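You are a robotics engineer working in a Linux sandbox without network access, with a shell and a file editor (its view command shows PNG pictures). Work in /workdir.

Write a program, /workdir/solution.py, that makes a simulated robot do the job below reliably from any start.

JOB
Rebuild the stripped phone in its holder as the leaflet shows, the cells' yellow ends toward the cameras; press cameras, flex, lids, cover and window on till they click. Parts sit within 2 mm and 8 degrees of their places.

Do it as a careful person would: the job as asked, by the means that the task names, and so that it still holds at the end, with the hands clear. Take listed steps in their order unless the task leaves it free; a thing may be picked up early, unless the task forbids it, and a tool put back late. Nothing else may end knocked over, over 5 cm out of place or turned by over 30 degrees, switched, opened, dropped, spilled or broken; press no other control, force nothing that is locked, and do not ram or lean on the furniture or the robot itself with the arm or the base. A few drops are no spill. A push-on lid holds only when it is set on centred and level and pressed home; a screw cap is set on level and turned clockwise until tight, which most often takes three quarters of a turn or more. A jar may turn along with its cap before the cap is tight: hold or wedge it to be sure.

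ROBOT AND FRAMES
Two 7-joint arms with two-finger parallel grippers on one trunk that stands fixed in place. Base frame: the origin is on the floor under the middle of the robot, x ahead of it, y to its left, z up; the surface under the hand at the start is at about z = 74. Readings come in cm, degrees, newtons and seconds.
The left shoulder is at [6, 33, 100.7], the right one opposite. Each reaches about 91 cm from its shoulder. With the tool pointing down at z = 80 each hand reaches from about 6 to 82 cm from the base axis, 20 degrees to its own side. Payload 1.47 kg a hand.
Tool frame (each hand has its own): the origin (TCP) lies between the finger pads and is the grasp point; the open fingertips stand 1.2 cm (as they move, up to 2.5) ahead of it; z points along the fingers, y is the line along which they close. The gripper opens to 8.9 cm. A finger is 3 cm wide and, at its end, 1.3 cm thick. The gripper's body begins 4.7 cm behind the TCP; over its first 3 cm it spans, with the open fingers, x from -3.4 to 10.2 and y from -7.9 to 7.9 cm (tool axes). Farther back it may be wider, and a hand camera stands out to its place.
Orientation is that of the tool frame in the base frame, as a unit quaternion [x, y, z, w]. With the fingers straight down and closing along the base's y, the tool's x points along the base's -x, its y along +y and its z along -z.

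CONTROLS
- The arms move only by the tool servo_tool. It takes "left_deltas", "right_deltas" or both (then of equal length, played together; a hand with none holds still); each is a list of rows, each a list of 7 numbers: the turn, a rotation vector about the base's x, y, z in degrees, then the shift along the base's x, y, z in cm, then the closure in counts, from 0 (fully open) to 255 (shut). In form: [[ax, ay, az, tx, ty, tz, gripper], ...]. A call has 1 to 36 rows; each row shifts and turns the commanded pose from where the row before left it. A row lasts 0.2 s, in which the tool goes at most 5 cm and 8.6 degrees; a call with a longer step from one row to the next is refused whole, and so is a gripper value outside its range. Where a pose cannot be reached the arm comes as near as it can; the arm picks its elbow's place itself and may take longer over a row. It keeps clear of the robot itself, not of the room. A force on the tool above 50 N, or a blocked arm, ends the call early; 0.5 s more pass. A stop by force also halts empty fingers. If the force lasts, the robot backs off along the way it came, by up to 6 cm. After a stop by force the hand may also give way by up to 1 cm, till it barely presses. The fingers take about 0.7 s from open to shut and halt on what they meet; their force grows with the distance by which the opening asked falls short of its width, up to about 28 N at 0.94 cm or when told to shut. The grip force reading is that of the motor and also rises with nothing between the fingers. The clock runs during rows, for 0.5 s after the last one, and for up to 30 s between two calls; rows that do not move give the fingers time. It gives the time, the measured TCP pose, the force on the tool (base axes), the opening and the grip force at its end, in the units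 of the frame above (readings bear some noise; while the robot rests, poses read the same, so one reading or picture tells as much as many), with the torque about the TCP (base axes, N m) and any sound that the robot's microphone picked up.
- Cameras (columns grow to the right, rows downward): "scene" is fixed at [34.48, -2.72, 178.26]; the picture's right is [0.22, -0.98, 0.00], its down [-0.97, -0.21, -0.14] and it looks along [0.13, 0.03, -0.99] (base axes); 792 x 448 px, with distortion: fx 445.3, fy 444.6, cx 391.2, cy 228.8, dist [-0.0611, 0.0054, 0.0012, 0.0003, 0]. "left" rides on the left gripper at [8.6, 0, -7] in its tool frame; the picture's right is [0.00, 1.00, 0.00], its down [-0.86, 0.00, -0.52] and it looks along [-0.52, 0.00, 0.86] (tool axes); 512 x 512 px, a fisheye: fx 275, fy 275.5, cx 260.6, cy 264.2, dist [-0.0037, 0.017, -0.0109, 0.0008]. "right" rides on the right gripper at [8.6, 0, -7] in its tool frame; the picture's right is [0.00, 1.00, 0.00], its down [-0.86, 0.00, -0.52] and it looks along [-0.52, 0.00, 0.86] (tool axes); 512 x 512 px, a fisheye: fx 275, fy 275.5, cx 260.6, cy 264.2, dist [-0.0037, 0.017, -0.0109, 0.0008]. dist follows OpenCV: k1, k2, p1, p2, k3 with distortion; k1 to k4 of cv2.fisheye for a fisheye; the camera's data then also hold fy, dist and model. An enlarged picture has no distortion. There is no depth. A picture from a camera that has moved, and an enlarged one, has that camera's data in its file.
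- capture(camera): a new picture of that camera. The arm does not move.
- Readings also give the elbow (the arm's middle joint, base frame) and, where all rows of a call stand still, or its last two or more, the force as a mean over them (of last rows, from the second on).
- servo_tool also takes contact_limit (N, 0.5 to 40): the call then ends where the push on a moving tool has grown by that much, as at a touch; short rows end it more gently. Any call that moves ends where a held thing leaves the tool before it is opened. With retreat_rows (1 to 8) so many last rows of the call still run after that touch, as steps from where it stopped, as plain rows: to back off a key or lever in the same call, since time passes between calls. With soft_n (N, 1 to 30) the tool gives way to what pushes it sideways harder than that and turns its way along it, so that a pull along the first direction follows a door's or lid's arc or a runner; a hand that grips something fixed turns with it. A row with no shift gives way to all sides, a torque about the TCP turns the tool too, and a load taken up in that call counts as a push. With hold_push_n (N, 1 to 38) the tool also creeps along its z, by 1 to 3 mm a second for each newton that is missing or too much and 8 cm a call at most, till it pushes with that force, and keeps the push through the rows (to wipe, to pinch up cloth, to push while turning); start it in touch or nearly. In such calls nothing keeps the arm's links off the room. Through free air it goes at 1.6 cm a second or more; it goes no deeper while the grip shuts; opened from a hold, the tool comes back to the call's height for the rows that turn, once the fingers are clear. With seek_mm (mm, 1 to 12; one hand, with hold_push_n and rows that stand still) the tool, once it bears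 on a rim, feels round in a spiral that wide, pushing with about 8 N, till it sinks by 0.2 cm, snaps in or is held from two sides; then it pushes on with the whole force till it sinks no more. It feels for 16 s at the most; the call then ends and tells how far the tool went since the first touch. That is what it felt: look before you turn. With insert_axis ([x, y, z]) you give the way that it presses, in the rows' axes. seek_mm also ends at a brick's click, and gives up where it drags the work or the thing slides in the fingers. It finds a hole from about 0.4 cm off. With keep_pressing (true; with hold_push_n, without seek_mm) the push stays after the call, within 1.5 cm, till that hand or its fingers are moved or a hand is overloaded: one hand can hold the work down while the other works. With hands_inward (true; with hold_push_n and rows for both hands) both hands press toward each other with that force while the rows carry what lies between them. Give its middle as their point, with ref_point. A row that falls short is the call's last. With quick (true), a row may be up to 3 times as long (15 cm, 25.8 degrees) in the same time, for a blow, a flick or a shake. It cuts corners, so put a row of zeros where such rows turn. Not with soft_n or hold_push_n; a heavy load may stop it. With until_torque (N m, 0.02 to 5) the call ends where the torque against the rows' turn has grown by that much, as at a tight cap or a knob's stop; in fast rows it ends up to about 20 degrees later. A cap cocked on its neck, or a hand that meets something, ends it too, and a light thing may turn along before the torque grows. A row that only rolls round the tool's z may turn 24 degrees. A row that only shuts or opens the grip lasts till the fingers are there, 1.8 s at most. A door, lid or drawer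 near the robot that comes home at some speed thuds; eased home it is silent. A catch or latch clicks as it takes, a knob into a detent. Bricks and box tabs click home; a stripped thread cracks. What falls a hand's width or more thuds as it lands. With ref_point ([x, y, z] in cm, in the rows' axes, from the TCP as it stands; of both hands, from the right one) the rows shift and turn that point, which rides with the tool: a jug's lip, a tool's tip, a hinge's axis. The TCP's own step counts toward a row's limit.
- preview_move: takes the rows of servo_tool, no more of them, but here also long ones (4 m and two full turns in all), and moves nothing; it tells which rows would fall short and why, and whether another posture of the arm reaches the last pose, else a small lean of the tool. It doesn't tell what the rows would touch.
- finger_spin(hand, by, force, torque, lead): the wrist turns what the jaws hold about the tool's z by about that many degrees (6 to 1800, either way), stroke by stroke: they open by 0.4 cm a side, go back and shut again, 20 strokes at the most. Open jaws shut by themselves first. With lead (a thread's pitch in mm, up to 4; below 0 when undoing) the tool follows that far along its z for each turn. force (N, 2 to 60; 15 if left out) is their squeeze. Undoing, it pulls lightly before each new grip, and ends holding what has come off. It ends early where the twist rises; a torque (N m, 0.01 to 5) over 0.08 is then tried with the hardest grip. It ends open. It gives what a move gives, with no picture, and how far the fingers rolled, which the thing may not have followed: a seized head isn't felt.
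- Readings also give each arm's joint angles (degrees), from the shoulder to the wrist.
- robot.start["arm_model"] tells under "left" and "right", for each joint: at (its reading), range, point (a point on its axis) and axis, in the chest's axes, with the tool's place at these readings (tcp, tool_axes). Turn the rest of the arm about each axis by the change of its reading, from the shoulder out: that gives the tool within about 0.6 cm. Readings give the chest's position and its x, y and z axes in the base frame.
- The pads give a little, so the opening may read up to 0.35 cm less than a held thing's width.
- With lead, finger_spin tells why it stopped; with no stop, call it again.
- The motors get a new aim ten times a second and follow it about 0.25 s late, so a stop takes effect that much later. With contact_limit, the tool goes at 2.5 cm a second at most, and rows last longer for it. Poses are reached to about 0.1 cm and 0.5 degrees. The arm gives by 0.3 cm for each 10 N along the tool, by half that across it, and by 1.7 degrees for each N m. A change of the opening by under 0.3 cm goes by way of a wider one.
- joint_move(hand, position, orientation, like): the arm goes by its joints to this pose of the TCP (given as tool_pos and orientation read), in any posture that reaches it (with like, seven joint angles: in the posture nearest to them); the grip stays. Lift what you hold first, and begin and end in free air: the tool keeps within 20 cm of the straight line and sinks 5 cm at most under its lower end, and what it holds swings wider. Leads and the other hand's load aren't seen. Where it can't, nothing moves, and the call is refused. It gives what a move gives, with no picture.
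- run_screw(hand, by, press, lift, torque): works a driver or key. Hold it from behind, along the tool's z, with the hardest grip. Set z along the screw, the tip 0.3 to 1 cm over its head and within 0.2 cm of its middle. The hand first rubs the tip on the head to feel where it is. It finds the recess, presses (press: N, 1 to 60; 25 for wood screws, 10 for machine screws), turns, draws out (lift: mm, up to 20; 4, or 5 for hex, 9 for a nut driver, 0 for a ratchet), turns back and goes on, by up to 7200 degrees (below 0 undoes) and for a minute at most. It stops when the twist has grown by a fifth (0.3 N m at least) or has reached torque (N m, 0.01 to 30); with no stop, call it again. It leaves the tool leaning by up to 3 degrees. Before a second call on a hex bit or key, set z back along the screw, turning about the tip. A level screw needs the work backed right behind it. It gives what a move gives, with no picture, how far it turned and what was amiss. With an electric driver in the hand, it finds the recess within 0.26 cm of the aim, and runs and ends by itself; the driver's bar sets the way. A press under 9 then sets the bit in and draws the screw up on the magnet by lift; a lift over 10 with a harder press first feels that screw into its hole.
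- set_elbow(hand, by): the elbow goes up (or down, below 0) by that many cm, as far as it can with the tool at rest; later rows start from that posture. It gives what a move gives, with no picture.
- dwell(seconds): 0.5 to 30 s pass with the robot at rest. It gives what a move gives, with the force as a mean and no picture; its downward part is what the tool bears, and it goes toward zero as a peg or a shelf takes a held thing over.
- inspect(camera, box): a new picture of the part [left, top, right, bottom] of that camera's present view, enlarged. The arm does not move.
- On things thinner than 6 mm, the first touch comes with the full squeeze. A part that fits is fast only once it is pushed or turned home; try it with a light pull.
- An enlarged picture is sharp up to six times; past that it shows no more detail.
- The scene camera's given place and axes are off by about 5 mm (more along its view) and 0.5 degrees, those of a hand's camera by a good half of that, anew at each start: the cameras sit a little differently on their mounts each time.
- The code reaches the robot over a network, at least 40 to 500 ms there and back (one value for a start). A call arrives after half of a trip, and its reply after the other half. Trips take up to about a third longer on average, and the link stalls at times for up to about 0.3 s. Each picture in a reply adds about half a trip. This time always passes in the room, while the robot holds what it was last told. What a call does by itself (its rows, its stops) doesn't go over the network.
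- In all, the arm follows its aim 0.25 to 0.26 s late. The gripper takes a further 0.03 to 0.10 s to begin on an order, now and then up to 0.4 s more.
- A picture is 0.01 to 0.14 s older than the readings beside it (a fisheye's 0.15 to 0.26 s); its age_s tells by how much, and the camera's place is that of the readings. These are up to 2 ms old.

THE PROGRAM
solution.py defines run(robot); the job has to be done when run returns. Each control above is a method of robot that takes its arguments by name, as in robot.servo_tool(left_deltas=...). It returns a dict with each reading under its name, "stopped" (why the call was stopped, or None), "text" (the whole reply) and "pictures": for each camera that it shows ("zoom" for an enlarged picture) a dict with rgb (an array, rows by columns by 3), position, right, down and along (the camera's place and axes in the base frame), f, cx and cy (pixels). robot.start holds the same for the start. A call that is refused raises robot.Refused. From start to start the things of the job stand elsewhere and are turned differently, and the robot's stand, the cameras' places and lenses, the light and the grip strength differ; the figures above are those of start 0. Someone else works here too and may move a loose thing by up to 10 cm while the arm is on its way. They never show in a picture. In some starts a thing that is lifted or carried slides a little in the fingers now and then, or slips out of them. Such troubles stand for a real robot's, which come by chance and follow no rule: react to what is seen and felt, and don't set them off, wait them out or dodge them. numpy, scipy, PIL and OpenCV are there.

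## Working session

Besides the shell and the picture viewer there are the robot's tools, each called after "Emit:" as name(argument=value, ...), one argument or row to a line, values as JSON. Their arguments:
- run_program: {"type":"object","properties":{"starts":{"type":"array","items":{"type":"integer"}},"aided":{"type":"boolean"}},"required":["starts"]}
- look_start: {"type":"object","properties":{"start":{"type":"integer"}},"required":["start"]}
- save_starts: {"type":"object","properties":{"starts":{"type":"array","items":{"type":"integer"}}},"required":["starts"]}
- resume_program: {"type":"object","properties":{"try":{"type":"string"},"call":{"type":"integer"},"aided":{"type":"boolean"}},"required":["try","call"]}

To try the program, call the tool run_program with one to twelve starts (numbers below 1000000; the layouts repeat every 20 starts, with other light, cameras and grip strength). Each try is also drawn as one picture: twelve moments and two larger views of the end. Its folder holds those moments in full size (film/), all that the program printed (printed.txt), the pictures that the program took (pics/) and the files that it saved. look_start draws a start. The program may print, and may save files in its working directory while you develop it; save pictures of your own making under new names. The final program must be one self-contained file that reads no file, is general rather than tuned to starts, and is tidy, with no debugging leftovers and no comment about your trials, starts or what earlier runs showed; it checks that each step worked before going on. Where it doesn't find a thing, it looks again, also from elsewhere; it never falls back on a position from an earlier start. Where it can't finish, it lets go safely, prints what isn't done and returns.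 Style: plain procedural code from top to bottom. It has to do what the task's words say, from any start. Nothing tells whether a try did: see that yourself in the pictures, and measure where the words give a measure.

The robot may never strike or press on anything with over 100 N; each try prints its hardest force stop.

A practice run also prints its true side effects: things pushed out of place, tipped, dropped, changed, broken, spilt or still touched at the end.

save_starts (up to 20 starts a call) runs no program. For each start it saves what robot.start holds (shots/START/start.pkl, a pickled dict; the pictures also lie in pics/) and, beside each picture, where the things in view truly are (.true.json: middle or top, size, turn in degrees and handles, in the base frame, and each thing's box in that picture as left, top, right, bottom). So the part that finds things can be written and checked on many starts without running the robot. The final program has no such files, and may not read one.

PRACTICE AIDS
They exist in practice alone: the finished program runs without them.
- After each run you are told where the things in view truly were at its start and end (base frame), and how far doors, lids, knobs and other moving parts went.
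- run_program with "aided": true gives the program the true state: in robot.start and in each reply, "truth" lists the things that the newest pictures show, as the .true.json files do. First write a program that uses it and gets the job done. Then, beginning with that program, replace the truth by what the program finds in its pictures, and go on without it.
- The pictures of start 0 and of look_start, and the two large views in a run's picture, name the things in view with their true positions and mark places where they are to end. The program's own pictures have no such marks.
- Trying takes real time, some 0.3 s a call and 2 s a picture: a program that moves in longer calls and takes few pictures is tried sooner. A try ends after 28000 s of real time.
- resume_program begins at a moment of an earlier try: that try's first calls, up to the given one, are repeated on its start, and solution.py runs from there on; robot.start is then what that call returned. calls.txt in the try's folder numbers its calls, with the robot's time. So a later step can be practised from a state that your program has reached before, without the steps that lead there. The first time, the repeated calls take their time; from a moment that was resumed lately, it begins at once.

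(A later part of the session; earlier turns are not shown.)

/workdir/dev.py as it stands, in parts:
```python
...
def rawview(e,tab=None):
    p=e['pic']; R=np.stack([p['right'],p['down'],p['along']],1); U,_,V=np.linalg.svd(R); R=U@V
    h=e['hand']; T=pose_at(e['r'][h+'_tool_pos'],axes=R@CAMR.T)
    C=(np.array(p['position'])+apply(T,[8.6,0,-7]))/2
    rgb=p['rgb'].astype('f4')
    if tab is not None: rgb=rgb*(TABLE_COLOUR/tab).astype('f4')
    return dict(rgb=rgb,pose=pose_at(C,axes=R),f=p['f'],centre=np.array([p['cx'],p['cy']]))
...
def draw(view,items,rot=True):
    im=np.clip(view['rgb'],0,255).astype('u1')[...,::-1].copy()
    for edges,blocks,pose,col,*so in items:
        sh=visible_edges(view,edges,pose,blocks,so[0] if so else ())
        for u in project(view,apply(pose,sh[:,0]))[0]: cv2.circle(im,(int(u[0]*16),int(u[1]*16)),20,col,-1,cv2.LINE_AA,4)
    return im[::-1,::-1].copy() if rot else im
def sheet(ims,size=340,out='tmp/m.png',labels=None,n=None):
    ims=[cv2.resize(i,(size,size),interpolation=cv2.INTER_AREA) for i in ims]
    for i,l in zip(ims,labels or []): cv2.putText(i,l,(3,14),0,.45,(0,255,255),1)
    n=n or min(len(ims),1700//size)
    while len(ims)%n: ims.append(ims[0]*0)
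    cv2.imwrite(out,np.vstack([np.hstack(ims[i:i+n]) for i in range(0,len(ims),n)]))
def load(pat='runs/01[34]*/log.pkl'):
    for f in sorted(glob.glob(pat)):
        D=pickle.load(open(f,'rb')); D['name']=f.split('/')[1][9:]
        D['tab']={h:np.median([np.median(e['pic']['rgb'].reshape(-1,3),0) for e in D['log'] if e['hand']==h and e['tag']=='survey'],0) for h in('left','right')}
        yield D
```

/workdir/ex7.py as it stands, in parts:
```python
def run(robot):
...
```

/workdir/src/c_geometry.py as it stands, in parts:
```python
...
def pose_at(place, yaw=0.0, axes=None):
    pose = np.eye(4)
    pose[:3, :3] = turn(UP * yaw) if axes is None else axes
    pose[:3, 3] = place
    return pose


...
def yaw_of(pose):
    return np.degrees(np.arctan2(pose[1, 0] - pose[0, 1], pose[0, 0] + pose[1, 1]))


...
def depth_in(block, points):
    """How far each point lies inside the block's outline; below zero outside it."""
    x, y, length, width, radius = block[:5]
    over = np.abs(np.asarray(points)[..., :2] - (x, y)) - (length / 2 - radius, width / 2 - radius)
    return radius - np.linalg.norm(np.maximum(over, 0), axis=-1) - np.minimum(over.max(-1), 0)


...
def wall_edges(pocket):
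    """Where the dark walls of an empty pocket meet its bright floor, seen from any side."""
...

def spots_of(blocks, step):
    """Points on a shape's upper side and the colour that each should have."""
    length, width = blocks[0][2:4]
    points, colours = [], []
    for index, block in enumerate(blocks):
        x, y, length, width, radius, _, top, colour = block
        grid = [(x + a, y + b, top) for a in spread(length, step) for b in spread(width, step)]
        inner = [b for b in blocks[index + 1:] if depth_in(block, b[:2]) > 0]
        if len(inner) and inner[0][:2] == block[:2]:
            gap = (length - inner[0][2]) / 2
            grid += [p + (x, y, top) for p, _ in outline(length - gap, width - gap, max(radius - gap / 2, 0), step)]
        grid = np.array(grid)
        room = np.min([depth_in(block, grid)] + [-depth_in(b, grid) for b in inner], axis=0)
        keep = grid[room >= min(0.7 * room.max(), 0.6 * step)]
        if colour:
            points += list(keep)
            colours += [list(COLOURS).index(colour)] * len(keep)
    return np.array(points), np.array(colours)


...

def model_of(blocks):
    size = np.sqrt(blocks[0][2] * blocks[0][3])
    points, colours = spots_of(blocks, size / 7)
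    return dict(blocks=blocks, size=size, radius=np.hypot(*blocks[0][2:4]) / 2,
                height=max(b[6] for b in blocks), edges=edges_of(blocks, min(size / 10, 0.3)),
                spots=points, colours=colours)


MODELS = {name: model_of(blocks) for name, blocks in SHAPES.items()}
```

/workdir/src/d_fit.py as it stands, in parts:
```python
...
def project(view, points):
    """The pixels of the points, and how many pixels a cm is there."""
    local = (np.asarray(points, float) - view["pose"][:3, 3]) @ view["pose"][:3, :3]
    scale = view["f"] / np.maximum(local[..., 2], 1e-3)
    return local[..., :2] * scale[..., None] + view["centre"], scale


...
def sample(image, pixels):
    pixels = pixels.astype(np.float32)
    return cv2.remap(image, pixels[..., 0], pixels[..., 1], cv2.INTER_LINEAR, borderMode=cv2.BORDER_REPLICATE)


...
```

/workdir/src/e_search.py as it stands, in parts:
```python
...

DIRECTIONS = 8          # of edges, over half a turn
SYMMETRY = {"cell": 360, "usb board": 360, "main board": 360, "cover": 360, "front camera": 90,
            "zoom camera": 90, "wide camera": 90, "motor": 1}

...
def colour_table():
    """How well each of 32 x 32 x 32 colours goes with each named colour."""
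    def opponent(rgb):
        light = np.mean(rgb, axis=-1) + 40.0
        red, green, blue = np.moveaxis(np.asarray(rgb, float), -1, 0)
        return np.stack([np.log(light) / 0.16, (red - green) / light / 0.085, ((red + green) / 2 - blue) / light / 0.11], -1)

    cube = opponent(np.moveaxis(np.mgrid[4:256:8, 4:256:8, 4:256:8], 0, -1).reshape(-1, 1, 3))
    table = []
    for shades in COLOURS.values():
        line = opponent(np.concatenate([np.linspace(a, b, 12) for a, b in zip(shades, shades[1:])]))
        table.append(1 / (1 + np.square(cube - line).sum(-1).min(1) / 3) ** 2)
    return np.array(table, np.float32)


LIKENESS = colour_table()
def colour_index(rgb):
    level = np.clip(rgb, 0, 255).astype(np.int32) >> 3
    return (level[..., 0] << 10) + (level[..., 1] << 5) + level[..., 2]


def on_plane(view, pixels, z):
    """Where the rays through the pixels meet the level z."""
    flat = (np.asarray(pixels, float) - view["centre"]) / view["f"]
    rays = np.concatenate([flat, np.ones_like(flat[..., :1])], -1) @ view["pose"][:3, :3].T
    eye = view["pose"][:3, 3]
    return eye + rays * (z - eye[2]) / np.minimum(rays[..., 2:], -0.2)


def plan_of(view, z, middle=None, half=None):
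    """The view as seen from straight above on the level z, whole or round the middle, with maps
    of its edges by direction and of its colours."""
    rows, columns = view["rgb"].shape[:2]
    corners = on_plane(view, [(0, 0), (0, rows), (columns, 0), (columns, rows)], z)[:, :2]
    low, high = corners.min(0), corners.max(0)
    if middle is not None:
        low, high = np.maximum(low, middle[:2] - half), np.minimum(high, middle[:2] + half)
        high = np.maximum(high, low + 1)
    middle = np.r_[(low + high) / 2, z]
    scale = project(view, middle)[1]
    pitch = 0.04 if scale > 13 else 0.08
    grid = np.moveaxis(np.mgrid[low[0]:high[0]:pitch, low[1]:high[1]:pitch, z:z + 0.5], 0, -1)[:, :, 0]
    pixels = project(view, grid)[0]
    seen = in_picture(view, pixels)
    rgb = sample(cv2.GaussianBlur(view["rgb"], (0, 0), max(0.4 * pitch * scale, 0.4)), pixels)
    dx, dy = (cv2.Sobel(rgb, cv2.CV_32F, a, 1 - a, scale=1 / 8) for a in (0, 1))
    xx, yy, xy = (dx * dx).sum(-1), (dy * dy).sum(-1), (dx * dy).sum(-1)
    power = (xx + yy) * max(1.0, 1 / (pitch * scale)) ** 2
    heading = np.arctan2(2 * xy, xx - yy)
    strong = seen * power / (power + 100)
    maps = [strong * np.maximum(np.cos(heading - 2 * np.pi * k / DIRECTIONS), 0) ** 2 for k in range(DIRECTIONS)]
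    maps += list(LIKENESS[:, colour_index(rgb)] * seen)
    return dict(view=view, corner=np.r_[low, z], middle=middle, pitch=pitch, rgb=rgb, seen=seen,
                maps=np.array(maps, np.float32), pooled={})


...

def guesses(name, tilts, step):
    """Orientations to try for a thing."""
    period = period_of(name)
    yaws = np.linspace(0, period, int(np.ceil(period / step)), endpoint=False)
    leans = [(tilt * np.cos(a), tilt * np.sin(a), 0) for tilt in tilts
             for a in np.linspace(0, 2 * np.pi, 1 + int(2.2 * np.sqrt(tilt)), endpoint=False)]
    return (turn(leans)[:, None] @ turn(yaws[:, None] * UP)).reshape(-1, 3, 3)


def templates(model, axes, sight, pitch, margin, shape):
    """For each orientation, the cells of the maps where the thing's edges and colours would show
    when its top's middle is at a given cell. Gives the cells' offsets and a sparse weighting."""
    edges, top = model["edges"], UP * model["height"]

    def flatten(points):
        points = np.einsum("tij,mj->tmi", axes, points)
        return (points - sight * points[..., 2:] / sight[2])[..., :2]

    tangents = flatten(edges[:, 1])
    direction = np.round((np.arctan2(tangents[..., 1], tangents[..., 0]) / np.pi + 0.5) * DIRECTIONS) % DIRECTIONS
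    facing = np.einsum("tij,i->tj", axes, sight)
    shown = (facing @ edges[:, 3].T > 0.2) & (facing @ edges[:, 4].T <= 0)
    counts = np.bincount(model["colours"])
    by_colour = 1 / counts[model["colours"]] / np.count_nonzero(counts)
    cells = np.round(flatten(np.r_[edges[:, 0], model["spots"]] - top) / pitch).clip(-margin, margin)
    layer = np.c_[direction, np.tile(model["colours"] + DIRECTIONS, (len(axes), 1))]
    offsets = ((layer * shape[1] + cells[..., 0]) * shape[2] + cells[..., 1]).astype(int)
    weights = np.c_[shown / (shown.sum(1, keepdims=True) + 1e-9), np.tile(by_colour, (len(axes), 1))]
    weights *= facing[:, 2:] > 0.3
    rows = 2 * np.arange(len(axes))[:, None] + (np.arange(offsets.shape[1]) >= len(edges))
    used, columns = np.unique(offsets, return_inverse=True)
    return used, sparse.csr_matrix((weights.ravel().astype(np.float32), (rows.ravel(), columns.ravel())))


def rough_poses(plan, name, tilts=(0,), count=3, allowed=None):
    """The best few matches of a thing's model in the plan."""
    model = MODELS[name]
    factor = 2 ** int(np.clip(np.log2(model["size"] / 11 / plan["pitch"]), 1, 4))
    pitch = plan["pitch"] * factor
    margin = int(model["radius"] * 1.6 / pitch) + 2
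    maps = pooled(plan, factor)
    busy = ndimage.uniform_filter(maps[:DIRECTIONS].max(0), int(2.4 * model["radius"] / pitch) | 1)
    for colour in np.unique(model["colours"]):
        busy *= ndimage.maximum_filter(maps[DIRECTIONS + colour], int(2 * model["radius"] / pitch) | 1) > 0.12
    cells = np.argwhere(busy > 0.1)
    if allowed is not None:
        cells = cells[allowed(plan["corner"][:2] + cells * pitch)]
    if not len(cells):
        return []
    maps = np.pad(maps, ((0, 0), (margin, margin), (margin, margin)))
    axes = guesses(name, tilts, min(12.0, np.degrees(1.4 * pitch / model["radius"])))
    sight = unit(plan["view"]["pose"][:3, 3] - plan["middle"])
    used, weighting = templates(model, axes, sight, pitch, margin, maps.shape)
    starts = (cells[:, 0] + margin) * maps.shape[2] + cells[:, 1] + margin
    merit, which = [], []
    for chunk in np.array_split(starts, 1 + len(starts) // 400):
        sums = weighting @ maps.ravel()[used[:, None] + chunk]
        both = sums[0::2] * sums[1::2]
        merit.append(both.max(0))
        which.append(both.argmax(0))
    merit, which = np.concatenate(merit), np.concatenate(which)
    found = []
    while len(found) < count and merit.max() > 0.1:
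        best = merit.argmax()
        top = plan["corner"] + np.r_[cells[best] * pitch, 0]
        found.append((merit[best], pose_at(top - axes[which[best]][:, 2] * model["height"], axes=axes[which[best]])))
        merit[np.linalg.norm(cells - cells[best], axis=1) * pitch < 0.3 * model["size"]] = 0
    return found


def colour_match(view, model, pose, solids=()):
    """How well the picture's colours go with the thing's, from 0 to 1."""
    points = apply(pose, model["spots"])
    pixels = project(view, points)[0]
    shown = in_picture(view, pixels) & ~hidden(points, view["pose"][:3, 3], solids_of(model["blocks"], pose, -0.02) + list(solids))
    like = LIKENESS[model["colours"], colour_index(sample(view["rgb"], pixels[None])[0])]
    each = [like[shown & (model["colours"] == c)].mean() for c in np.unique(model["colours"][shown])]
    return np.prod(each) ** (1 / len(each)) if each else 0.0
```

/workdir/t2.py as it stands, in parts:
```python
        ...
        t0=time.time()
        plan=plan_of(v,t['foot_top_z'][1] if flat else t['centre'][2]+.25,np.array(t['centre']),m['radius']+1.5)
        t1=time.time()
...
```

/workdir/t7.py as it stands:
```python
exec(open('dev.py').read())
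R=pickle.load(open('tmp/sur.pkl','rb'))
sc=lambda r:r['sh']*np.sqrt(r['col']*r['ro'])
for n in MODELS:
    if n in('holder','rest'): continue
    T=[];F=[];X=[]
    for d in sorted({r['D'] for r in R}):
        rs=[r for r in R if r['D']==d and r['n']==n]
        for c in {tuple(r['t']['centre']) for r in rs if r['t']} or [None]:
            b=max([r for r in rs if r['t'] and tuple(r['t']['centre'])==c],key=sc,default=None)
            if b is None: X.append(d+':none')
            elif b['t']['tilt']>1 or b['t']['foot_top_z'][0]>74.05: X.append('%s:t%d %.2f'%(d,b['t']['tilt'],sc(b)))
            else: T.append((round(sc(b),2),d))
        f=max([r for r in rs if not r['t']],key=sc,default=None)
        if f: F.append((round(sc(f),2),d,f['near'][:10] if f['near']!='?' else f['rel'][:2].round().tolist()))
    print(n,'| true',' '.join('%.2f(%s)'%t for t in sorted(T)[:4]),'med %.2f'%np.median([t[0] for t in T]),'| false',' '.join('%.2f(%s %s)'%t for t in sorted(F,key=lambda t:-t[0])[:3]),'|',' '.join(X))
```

```bash
cd /workdir; cat > t8.py <<'E'
exec(open('dev.py').read())
import cProfile,pstats
D=next(load('runs/014_start35/log.pkl')); H=D['H']
def work():
    for i,e in enumerate(D['log']):
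        if e['tag']!='survey': continue
        v=rawview(e,D['tab'][e['hand']]); plan=plan_of(v,74.5); print(plan['maps'].shape,end='')
        for n,m in MODELS.items():
            if n in('holder','rest'): continue
            for ro,p in rough_poses(plan,n,count=3,allowed=lambda q:(q[:,0]<H[0]+27)):
                p,sh=fit(v,m['edges'],m['blocks'],p,[1,1,.3,2,2,20],np.array([.15,.1,.06]))
cProfile.run('work()','tmp/prof'); pstats.Stats('tmp/prof').sort_stats('tottime').print_stats(10)
E
time python t8.py | cut -c1-150; cat > t9.py <<'E'
exec(open('dev.py').read())
R=pickle.load(open('tmp/sur.pkl','rb')); DD={D['name']:D for D in load()}
ims=[];lab=[]
for d,D in DD.items():
    k=0
    for e in D['log']:
        if e['tag']!='survey': continue
        for t in e['truth']:
            if t['name']=='front camera' and k<2:
                v=rawview(e,D['tab'][e['hand']]); pl=plan_of(v,74.5,np.array(t['centre']),1.5)
                r=[r for r in R if r['D']==d and r['n']=='front camera' and r['t'] and D['log'][r['i']] is e]
                ims.append(cv2.resize(np.clip(pl['rgb'],0,255).astype('u1')[...,::-1],(200,200),interpolation=cv2.INTER_CUBIC)); lab.append(d+(' %.2f %.2f %.2f'%(r[0]['ro'],r[0]['sh'],r[0]['col']) if r else ' -')+' %d'%project(v,t['centre'])[1]); k+=1
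sheet(ims,200,labels=lab)
E
python t9.py
```

```text
(24, 595, 970)(24, 971, 594)(24, 969, 594)(24, 970, 593)(24, 969, 593)(24, 594, 971)(24, 594, 968)(24, 596, 972)(24, 593, 967)(24, 968, 593)(24, 969, 

         2161985 function calls (2161937 primitive calls) in 59.014 seconds

   Ordered by: internal time
   List reduced from 322 to 10 due to restriction <10>

   ncalls  tottime  percall  cumtime  percall filename:lineno(function)
       15   20.807    1.387   31.291    2.086 /workdir/src/e_search.py:46(plan_of)
      210   10.245    0.049   22.055    0.105 /workdir/src/e_search.py:119(rough_poses)
    60877    6.153    0.000    6.153    0.000 {built-in method numpy.array}
     2880    3.761    0.001    3.761    0.001 {blur}
    10068    2.690    0.000    2.694    0.000 /workdir/src/d_fit.py:6(project)
     6889    2.360    0.000    2.360    0.000 {built-in method scipy.sparse._sparsetools.csr_matvecs}
     1440    1.740    0.001    1.740    0.001 {dilate}
    62706    1.295    0.000    1.295    0.000 {method 'reduce' of 'numpy.ufunc' objects}
     1080    0.847    0.001    0.847    0.001 {built-in method scipy.ndimage._nd_image.min_or_max_filter1d}
    29376    0.759    0.000    0.759    0.000 {method 'astype' of 'numpy.ndarray' objects}


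real	1m3.024s
user	0m31.714s
sys	0m30.718s
```

View /workdir/tmp/m.png

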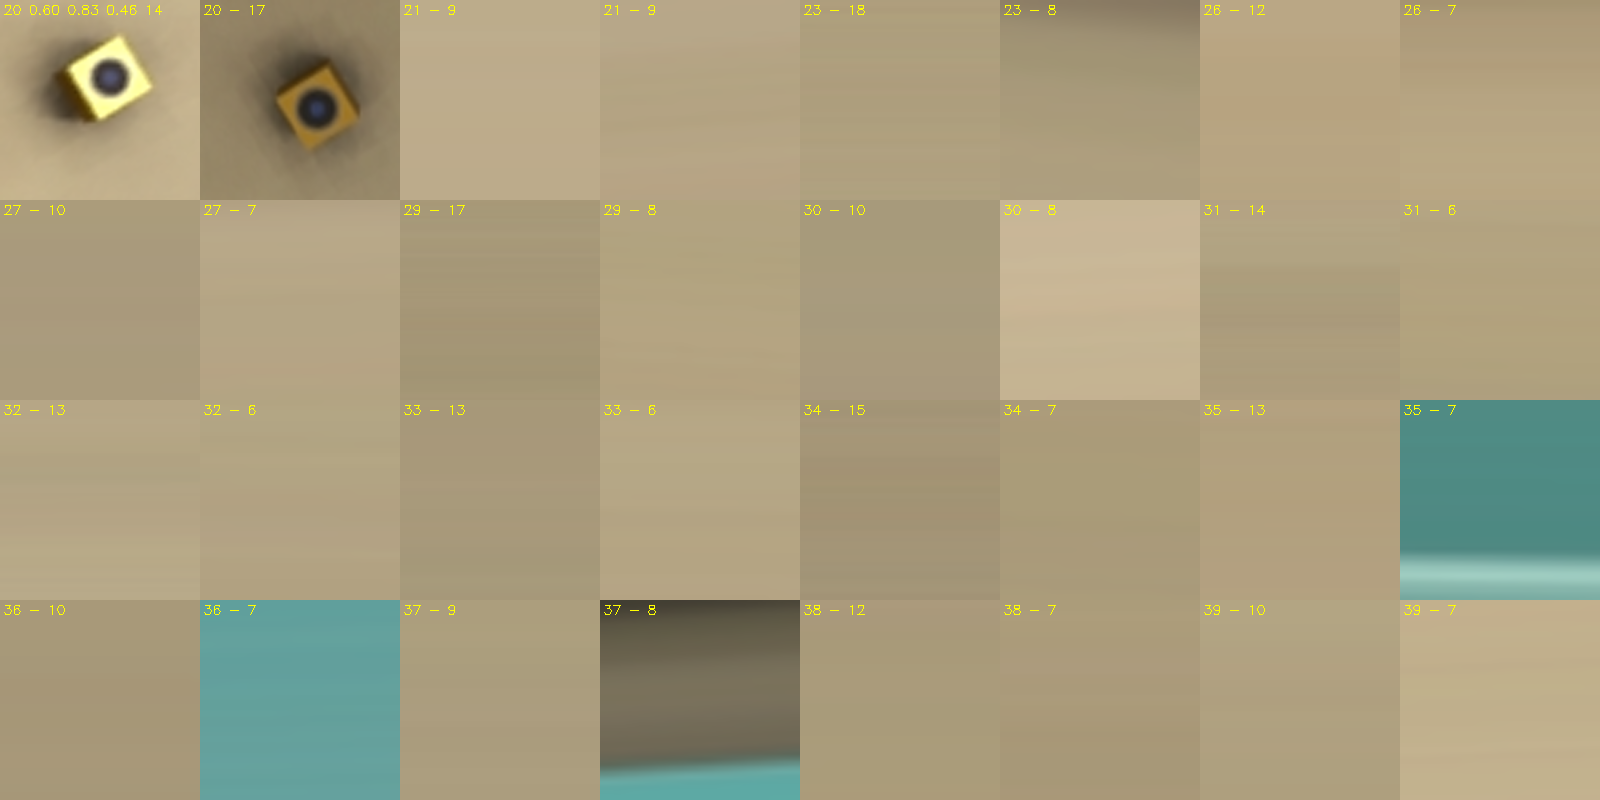

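```bash
cd /workdir; python - <<'E'
s=open('src/c_geometry.py').read()
a=s.index('def spots_of'); b=s.index('def model_of')
s=s[:a]+'''def spots_of(blocks, size):
    """Points well inside the patches of a shape's upper side, and the colour of each."""
    points, colours = [], []
    for index, block in enumerate(blocks):
        x, y, length, width, _, _, top, colour = block
        share = np.linspace(-0.5, 0.5, 25)
        grid = np.array([(x + a * length, y + b * width, top) for a in share for b in share])
        room = np.min([depth_in(block, grid)] + [-depth_in(b, grid) for b in blocks[index + 1:]], axis=0)
        grid = grid[room >= min(0.75 * room.max(), size / 12)]
        if colour is None or room.max() < 0.045 or colour == "ring":
            continue
        chosen = [grid[0]]
        while len(chosen) < 20:
            gaps = np.linalg.norm(grid[:, None] - chosen, axis=2).min(1)
            if gaps.max() < size / 10:
                break
            chosen.append(grid[gaps.argmax()])
        points += chosen
        colours += [list(COLOURS).index(colour)] * len(chosen)
    return np.array(points), np.array(colours)


'''+s[b:].replace("spots_of(blocks, size / 7)","spots_of(blocks, size)")
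open('src/c_geometry.py','w').write(s)

s=open('src/e_search.py').read()
s=s.replace('''    for shades in COLOURS.values():
        line = opponent(np.concatenate([np.linspace(a, b, 12) for a, b in zip(shades, shades[1:])]))
        table.append(1 / (1 + np.square(cube - line).sum(-1).min(1) / 3) ** 2)
    return np.array(table, np.float32)
''','''    for name, shades in COLOURS.items():
        line = opponent(np.concatenate([np.linspace(a, b, 12) for a, b in zip(shades, shades[1:])]))
        usual = np.linspace(1.25, 0.5 if name in GLOSSY else 1.0, len(line)).clip(0, 1)
        table.append(np.max([w / (1 + np.square(cube - shade).sum(1) / 3) ** 2 for w, shade in zip(usual, line)], axis=0))
    return np.round(255 * np.array(table)).astype(np.uint8)
''').replace(".reshape(-1, 1, 3))",".reshape(-1, 3))")
s=s.replace('''DIRECTIONS = 8          # of edges, over half a turn
''','''DIRECTIONS = 8          # of edges, over half a turn
GLOSSY = ("glass", "lens", "gold")
''')
a=s.index('def plan_of'); b=s.index('def guesses')
s=s[:a]+'''def plan_of(view, z, low, high):
    """A rectangle of the level z as seen from straight above: its edges and its colours."""
    middle = np.r_[(low + high) / 2, z]
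    scale = project(view, middle)[1]
    pitch = 0.05 if scale > 10 else 0.1
    size = np.maximum(((high - low) / pitch).astype(int), 8)
    corners = np.array([(0, 0), (1, 0), (1, 1), (0, 1)]) * size
    pixels = project(view, np.c_[low + corners * pitch, np.full(4, z)])[0]
    warp = cv2.getPerspectiveTransform(pixels.astype(np.float32), corners[:, ::-1].astype(np.float32))
    shape = (int(size[1]), int(size[0]))
    soft = cv2.GaussianBlur(view["rgb"], (0, 0), max(0.35 * pitch * scale, 0.3))
    rgb = cv2.warpPerspective(soft, warp, shape, borderMode=cv2.BORDER_REPLICATE)
    seen = cv2.warpPerspective(np.ones(soft.shape[:2], np.uint8), warp, shape, flags=cv2.INTER_NEAREST)
    dx, dy = (cv2.Sobel(rgb, cv2.CV_32F, a, 1 - a, scale=1 / 8) for a in (0, 1))
    xx, yy, xy = (np.einsum("ijk,ijk->ij", a, b) for a, b in ((dx, dx), (dy, dy), (dx, dy)))
    power = (xx + yy) * np.float32(max(1.0, 1 / (pitch * scale)) ** 2)
    heading = (cv2.phase(xx - yy, 2 * xy) * np.float32(256 / (2 * np.pi))).astype(np.uint8)
    return dict(view=view, corner=np.r_[low, z], middle=middle, pitch=pitch, seen=seen, heading=heading,
                strong=(255 * power / (power + 120)).astype(np.uint8) * seen, colour=colour_index(rgb), layers={})


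def plan_round(view, middle, half):
    return plan_of(view, middle[2], middle[:2] - half, middle[:2] + half)


def busy_plans(view, z, low, high):
    """A plan for each patch within the bounds that shows more than bare table."""
    soft = cv2.GaussianBlur(view["rgb"], (0, 0), 1.0)
    rough = cv2.morphologyEx(soft, cv2.MORPH_GRADIENT, np.ones((3, 3), np.uint8)).max(2) > 16
    _, labels = cv2.connectedComponents(cv2.dilate(rough.astype(np.uint8), np.ones((7, 7), np.uint8)))
    for index, window in enumerate(ndimage.find_objects(labels)):
        pixels = np.argwhere(labels[window] == index + 1)[::5, ::-1] + (window[1].start, window[0].start)
        places = on_plane(view, pixels, z)[:, :2]
        places = places[((places > low) & (places < high)).all(1)]
        if len(places) > 20:
            yield plan_of(view, z, places.min(0) - 0.4, places.max(0) + 0.4)


def layer_of(plan, factor, index):
    """One direction of edges, or one colour, on a coarser grid; each cell holds the best near it."""
    if (factor, index) not in plan["layers"]:
        if index < DIRECTIONS:
            suits = np.maximum(np.cos(2 * np.pi * (np.arange(256) / 256 - index / DIRECTIONS)), 0) ** 2
            layer = cv2.multiply(plan["strong"], cv2.LUT(plan["heading"], (255 * suits).astype(np.uint8)), scale=1 / 255)
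        else:
            layer = LIKENESS[index - DIRECTIONS].take(plan["colour"]) * plan["seen"]
        wide = 1 + (factor * 3 // 4 if index < DIRECTIONS else factor // 2) * 2
        layer = cv2.dilate(cv2.blur(layer, (1 + factor // 8 * 2,) * 2), np.ones((wide, wide), np.uint8))
        plan["layers"][factor, index] = cv2.blur(layer, (factor + 1, factor + 1))[::factor, ::factor].copy()
    return plan["layers"][factor, index]


'''+s[b:]
s=s.replace('''    counts = np.bincount(model["colours"])
    by_colour = 1 / counts[model["colours"]] / np.count_nonzero(counts)
''','''    _, colours, counts = np.unique(model["colours"], return_inverse=True, return_counts=True)
    by_colour = 1 / counts[colours] / len(counts)
''').replace('''np.tile(model["colours"] + DIRECTIONS,''','''np.tile(colours + DIRECTIONS,''')
a=s.index('def rough_poses'); b=s.index("    maps = np.pad(maps")
s=s[:a]+'''def rough_poses(plan, name, tilts=(0,), count=3, allowed=None):
    """The best few matches of a thing's model in the plan, each with its merit."""
    model = MODELS[name]
    factor = 2 ** int(np.clip(np.log2(model["size"] / 9 / plan["pitch"]), 1, 4))
    pitch = plan["pitch"] * factor
    margin = int(model["radius"] * 1.6 / pitch) + 2
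    near = np.ones((int(2 * model["radius"] / pitch) | 1,) * 2, np.uint8)
    colours = [layer_of(plan, factor, DIRECTIONS + c) for c in np.unique(model["colours"])]
    likely = np.all([cv2.dilate(layer, near) > 60 for layer in colours], axis=0)
    if not likely.any() or np.hypot(*likely.shape) * pitch < 1.5 * model["radius"]:
        return []
    maps = np.array([layer_of(plan, factor, k) for k in range(DIRECTIONS)] + colours)
    cells = np.argwhere(likely & (cv2.blur(maps[:DIRECTIONS].max(0), near.shape) > 25))
    if allowed is not None:
        cells = cells[allowed(plan["corner"][:2] + cells * pitch)]
    if not len(cells):
        return []
'''+s[b:]
s=s.replace("    maps = np.pad(maps, ((0, 0), (margin, margin), (margin, margin)))","    maps = np.pad(maps, ((0, 0), (margin, margin), (margin, margin))) / np.float32(255)")
s=s.replace("1 + len(starts) // 400","1 + len(starts) * len(used) // 300000").replace("merit.max() > 0.1:","merit.max() > 0.2:")
s=s.replace("sample(view[\"rgb\"], pixels[None])[0])]","sample(view[\"rgb\"], pixels[None])[0])] / 255")
open('src/e_search.py','w').write(s)
s=open('t2.py').read()
s=s.replace("plan_of(v,t['foot_top_z'][1] if flat else t['centre'][2]+.25,np.array(t['centre']),m['radius']+1.5)","plan_round(v,np.r_[t['centre'][:2],t['foot_top_z'][1] if flat else t['centre'][2]+.25],m['radius']+1.5)")
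open('t2.py','w').write(s)
s=open('t6.py').read()
s=s.replace("plan=plan_of(v,74.5)","plans=list(busy_plans(v,74.5,H[:2]-[19,42],H[:2]+[27,38]))").replace("rough_poses(plan,n,count=3,allowed=lambda q:(q[:,0]<H[0]+27))","sorted([c for pl in plans for c in rough_poses(pl,n,count=2)],key=lambda c:-c[0])[:3]")
open('t6.py','w').write(s)
E
export OMP_NUM_THREADS=1; python t2.py | sed -n 3,16p | cut -c1-90; time python t6.py; python t7.py
```

```text
none 30 speaker lid
cell          30 rough [0.48 0.68] share [0.46 0.91] col [0.52 0.88] dyaw 3.3 dxy 0.61 [0.
front camera  15 rough [0.29 0.58] share [0.82 0.95] col [0.4  0.62] dyaw 2.4 dxy 0.61 [0.
earpiece      15 rough [0.76 0.83] share [0.9  0.98] col [0.76 0.92] dyaw 0.7 dxy 0.47 [0.
usb board     15 rough [0.7  0.83] share [0.75 0.94] col [0.7 0.8] dyaw 0.7 dxy 0.62 [0.  
main board    16 rough [0.54 0.75] share [0.91 0.94] col [0.51 0.72] dyaw 0.7 dxy 0.38 [0.
zoom camera   16 rough [0.49 0.69] share [0.84 0.96] col [0.6  0.75] dyaw 0.7 dxy 0.4 [0. 
wide camera   15 rough [0.53 0.65] share [0.86 0.94] col [0.64 0.79] dyaw 0.7 dxy 0.58 [0.
motor         15 rough [0.64 0.8 ] share [0.81 0.98] col [0.61 0.85] dyaw 0.5 dxy 0.65 [0.
loudspeaker   15 rough [0.23 0.72] share [0.66 0.92] col [0.23 0.92] dyaw 0.8 dxy 0.58 [0.
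flex          15 rough [0.76 0.87] share [0.84 0.96] col [0.71 0.82] dyaw 0.7 dxy 0.53 [0.
speaker lid   9 rough [0.77 0.88] share [0.89 0.96] col [0.81 0.87] dyaw 0.7 dxy 0.51 [0. 
copper lid    11 rough [0.64 0.82] share [0.84 0.93] col [0.73 0.95] dyaw 0.8 dxy 0.49 [0.
cover         15 rough [0.49 0.55] share [0.71 0.93] col [0.78 0.9 ] dyaw 0.6 dxy 0.54 [0.
20 8.2 21 5.1 30 4.7 31 5.1 34 6.0 35 6.2 38 4.7 39 4.5 23 5.8 26 4.8 27 5.3 29 6.0 32 6.9 33 5.9 36 5.1 37 5.4 cell | true 0.40(32) 0.50(20) 0.55(29) 0.55(34) med 0.72 | false 0.15(30 [7.0, -2.0]) 0.14(21 battery ce) 0.14(33 battery ce) | 
front camera | true 0.40(21) 0.41(31) 0.42(29) 0.43(38) med 0.50 | false 0.25(30 zoom camer) 0.22(37 zoom camer) 0.21(23 zoom camer) | 
earpiece | true 0.78(29) 0.79(34) 0.79(39) 0.80(36) med 0.84 | false 0.56(33 [5.0, 0.0]) 0.48(27 [5.0, -0.0]) 0.47(37 [-7.0, -2.0]) | 37:t19 0.73
usb board | true 0.56(29) 0.57(31) 0.60(20) 0.61(21) med 0.66 | false 0.10(33 speaker li) 0.10(35 zoom camer) 0.09(23 zoom camer) | 33:t19 0.72
main board | true 0.48(23) 0.53(29) 0.53(35) 0.55(31) med 0.62 | false 0.19(31 main board) 0.15(32 battery ce) 0.14(37 battery ce) | 
zoom camera | true 0.58(39) 0.60(31) 0.61(32) 0.63(29) med 0.66 | false 0.41(26 wide camer) 0.40(30 wide camer) 0.39(29 wide camer) | 
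wide camera | true 0.54(23) 0.60(27) 0.64(29) 0.65(37) med 0.69 | false 0.39(33 camera win) 0.38(23 camera win) 0.38(31 camera win) | 
motor | true 0.53(31) 0.60(34) 0.60(35) 0.61(29) med 0.62 | false 0.36(29 [-0.0, -6.0]) 0.34(37 [0.0, -6.0]) 0.33(27 [-0.0, 6.0]) | 
loudspeaker | true 0.25(20) 0.54(39) 0.59(29) 0.62(35) med 0.65 | false 0.09(35 [26.0, 7.0]) 0.08(34 [26.0, 10.0]) 0.03(32 [27.0, -7.0]) | 
flex | true 0.36(34) 0.68(32) 0.70(21) 0.74(33) med 0.79 | false 0.54(20 flex bridg) 0.53(23 flex bridg) 0.49(21 flex bridg) | 30:t10 0.78
speaker lid | true 0.04(30) 0.60(35) 0.65(34) 0.67(33) med 0.71 | false 0.27(37 [6.0, -2.0]) 0.26(33 [6.0, -2.0]) 0.25(31 copper shi) | 26:t51 0.61 29:t50 0.36 32:t14 0.78 36:t0 0.55 39:t19 0.52
copper lid | true 0.72(35) 0.76(34) 0.77(37) 0.79(26) med 0.83 | false 0.36(30 speaker li) 0.30(33 flex bridg) 0.24(20 flex bridg) | 20:t16 0.62 29:t37 0.69 31:t41 0.62 32:t15 0.81 39:t0 0.85
cover | true 0.32(29) 0.43(35) 0.45(37) 0.49(23) med 0.60 | false 0.27(26 teal back ) 0.25(31 teal back ) 0.23(38 teal back ) | 
window | true 0.55(31) 0.61(20) 0.65(37) 0.66(29) med 0.70 | false 0.28(37 earpiece) 0.25(39 camera win) 0.24(20 [-6.0, 0.0]) | 21:t24 0.58 27:t0 0.63 35:t0 0.68 38:t24 0.65 39:t27 0.62
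real	0m53.084s
user	1m29.993s
sys	0m8.105s
```

```bash
cd /workdir; python - <<'E'
s=open('src/c_geometry.py').read()
s=s.replace('''def model_of(blocks):
    size = np.sqrt(blocks[0][2] * blocks[0][3])
''','''def model_of(blocks):
    size = min(np.sqrt(blocks[0][2] * blocks[0][3]), 5.0)
''').replace('''MODELS = {name: model_of(blocks) for name, blocks in SHAPES.items()}
''','''MODELS = {name: model_of(blocks) for name, blocks in SHAPES.items()}
WALLS = {seat: wall_edges(pocket) for seat, pocket in POCKETS.items()}
BARE_HOLDER = MODELS["holder"]["edges"]
MODELS["holder"]["edges"] = np.concatenate([BARE_HOLDER, *WALLS.values()])
''')
open('src/c_geometry.py','w').write(s)
s=open('src/e_search.py').read()
s=s.replace('''"cover": 360, "front camera": 90,
            "zoom''','''"cover": 360, "holder": 360,
            "front camera": 90, "zoom''')
open('src/e_search.py','w').write(s)
E
cat > t10.py <<'E'
exec(open('dev.py').read())
import time
m=MODELS['holder']; out=[]; ims=[]
for D in load():
    e=D['log'][0]; tab=np.median(e['pic']['rgb'].reshape(-1,3),0); v=rawview(e,tab); t0=time.time()
    c=sorted([c for pl in busy_plans(v,76.6,np.array([15,-50]),np.array([80,40])) for c in rough_poses(pl,'holder',count=3)],key=lambda c:-c[0])
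    p=c[0][1]; r=[]
    for q in (p,p@pose_at(NONE,180)):
        r.append(fit(v,m['edges'],m['blocks'],q,[1,1,.5,.5,.5,10],[.5,.3,.2,.1]))
    p=max(r,key=lambda x:x[1])[0]
    s=''
    for e in D['log']:
        if e['tag']!='holder': continue
        v=rawview(e,D['tab'][e['hand']])
        q=rough_poses(plan_round(v,p[:3,3],11),'holder',count=1)[0][1]
        q,sh=max([fit(v,m['edges'],m['blocks'],qq,[1,1,1,1,1,10],[.4,.25,.15,.08,.05,.04]) for qq in (q,q@pose_at(NONE,180))],key=lambda x:x[1])
        out.append(dict(D=D['name'],e=e,tab=D['tab'][e['hand']],pose=q,share=sh)); s+=' %.2f/%d'%(sh,round(yaw_of(q)))
    print(D['name'],np.round([x[0] for x in c[:3]],2),np.round([x[1] for x in r],2),(p[:3,3]-D['H']).round(1),round(yaw_of(p)),s,round(time.time()-t0,1))
pickle.dump(out,open('tmp/hold.pkl','wb'))
sheet([draw(rawview(o['e'],o['tab']),[(m['edges'],m['blocks'],o['pose'],(0,0,255))]) for o in out[:3]],560)
E
python t10.py
```

```text
20 [0.83 0.52 0.44] [0.91 0.72] [-0.3  0.2  2.5] 0  0.87/0 0.85/0 0.82/0 0.83/0 0.60/0 0.83/0 2.7
21 [0.79 0.51 0.5 ] [0.86 0.63] [0.1 0.2 2.6] 0  0.84/0 0.82/0 0.79/0 0.84/0 0.85/0 0.84/0 2.6
23 [0.75 0.48 0.44] [0.9  0.67] [-0.1 -0.3  2.2] 0  0.87/0 0.82/0 0.81/0 0.81/0 0.85/0 0.80/0 2.6
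26 [0.78 0.49 0.48] [0.94 0.7 ] [ 0.1 -0.2  2.4] 0  0.86/0 0.83/0 0.82/0 0.83/0 0.68/0 0.81/0 2.5
27 [0.85 0.54 0.53] [0.87 0.64] [0.4 0.  3.1] 1  0.84/1 0.81/0 0.80/0 0.83/0 0.86/0 0.59/0 2.5
29 [0.64 0.4  0.38] [0.85 0.65] [-0.   0.   2.4] 0  0.85/0 0.82/0 0.80/0 0.85/0 0.86/0 0.82/0 3.1
30 [0.76 0.48 0.46] [0.92 0.68] [0.2 0.  2.5] 0  0.83/0 0.81/0 0.80/0 0.82/0 0.59/0 0.82/0 2.9
31 [0.8  0.54 0.51] [0.89 0.67] [-0.3 -0.   2.2] 0  0.87/0 0.86/0 0.84/0 0.82/0 0.84/0 0.80/0 2.8
32 [0.72 0.48 0.45] [0.93 0.69] [-0.1  0.2  2.3] 0  0.87/0 0.83/0 0.82/0 0.83/0 0.85/0 0.82/0 2.5
33 [0.86 0.54 0.5 ] [0.88 0.66] [-0.1 -0.   2.7] 0  0.86/0 0.84/0 0.82/0 0.84/0 0.86/0 0.84/0 3.0
34 [0.83 0.53 0.49] [0.84 0.64] [0.  0.6 2.6] 0  0.86/0 0.84/0 0.81/0 0.83/0 0.84/0 0.81/0 3.5
35 [0.73 0.44 0.44] [0.9 0.7] [-0.1 -0.1  2.2] 0  0.88/0 0.84/0 0.83/0 0.50/0 0.84/0 0.48/0 2.5
36 [0.84 0.52 0.5 ] [0.84 0.64] [-0.2 -0.   2.4] 0  0.85/0 0.82/0 0.81/0 0.85/0 0.87/0 0.83/0 2.6
37 [0.72 0.51 0.45] [0.92 0.68] [ 0.3 -0.2  2.4] 0  0.84/0 0.81/0 0.80/0 0.82/0 0.83/0 0.81/0 2.6
38 [0.82 0.55 0.51] [0.88 0.65] [-0.3  0.7  2.5] 0  0.84/0 0.84/0 0.82/0 0.86/0 0.88/0 0.85/0 2.5
39 [0.82 0.52 0.49] [0.86 0.64] [-0.1 -0.1  2.4] 0  0.86/0 0.83/0 0.81/0 0.82/0 0.82/0 0.82/0 2.3
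```

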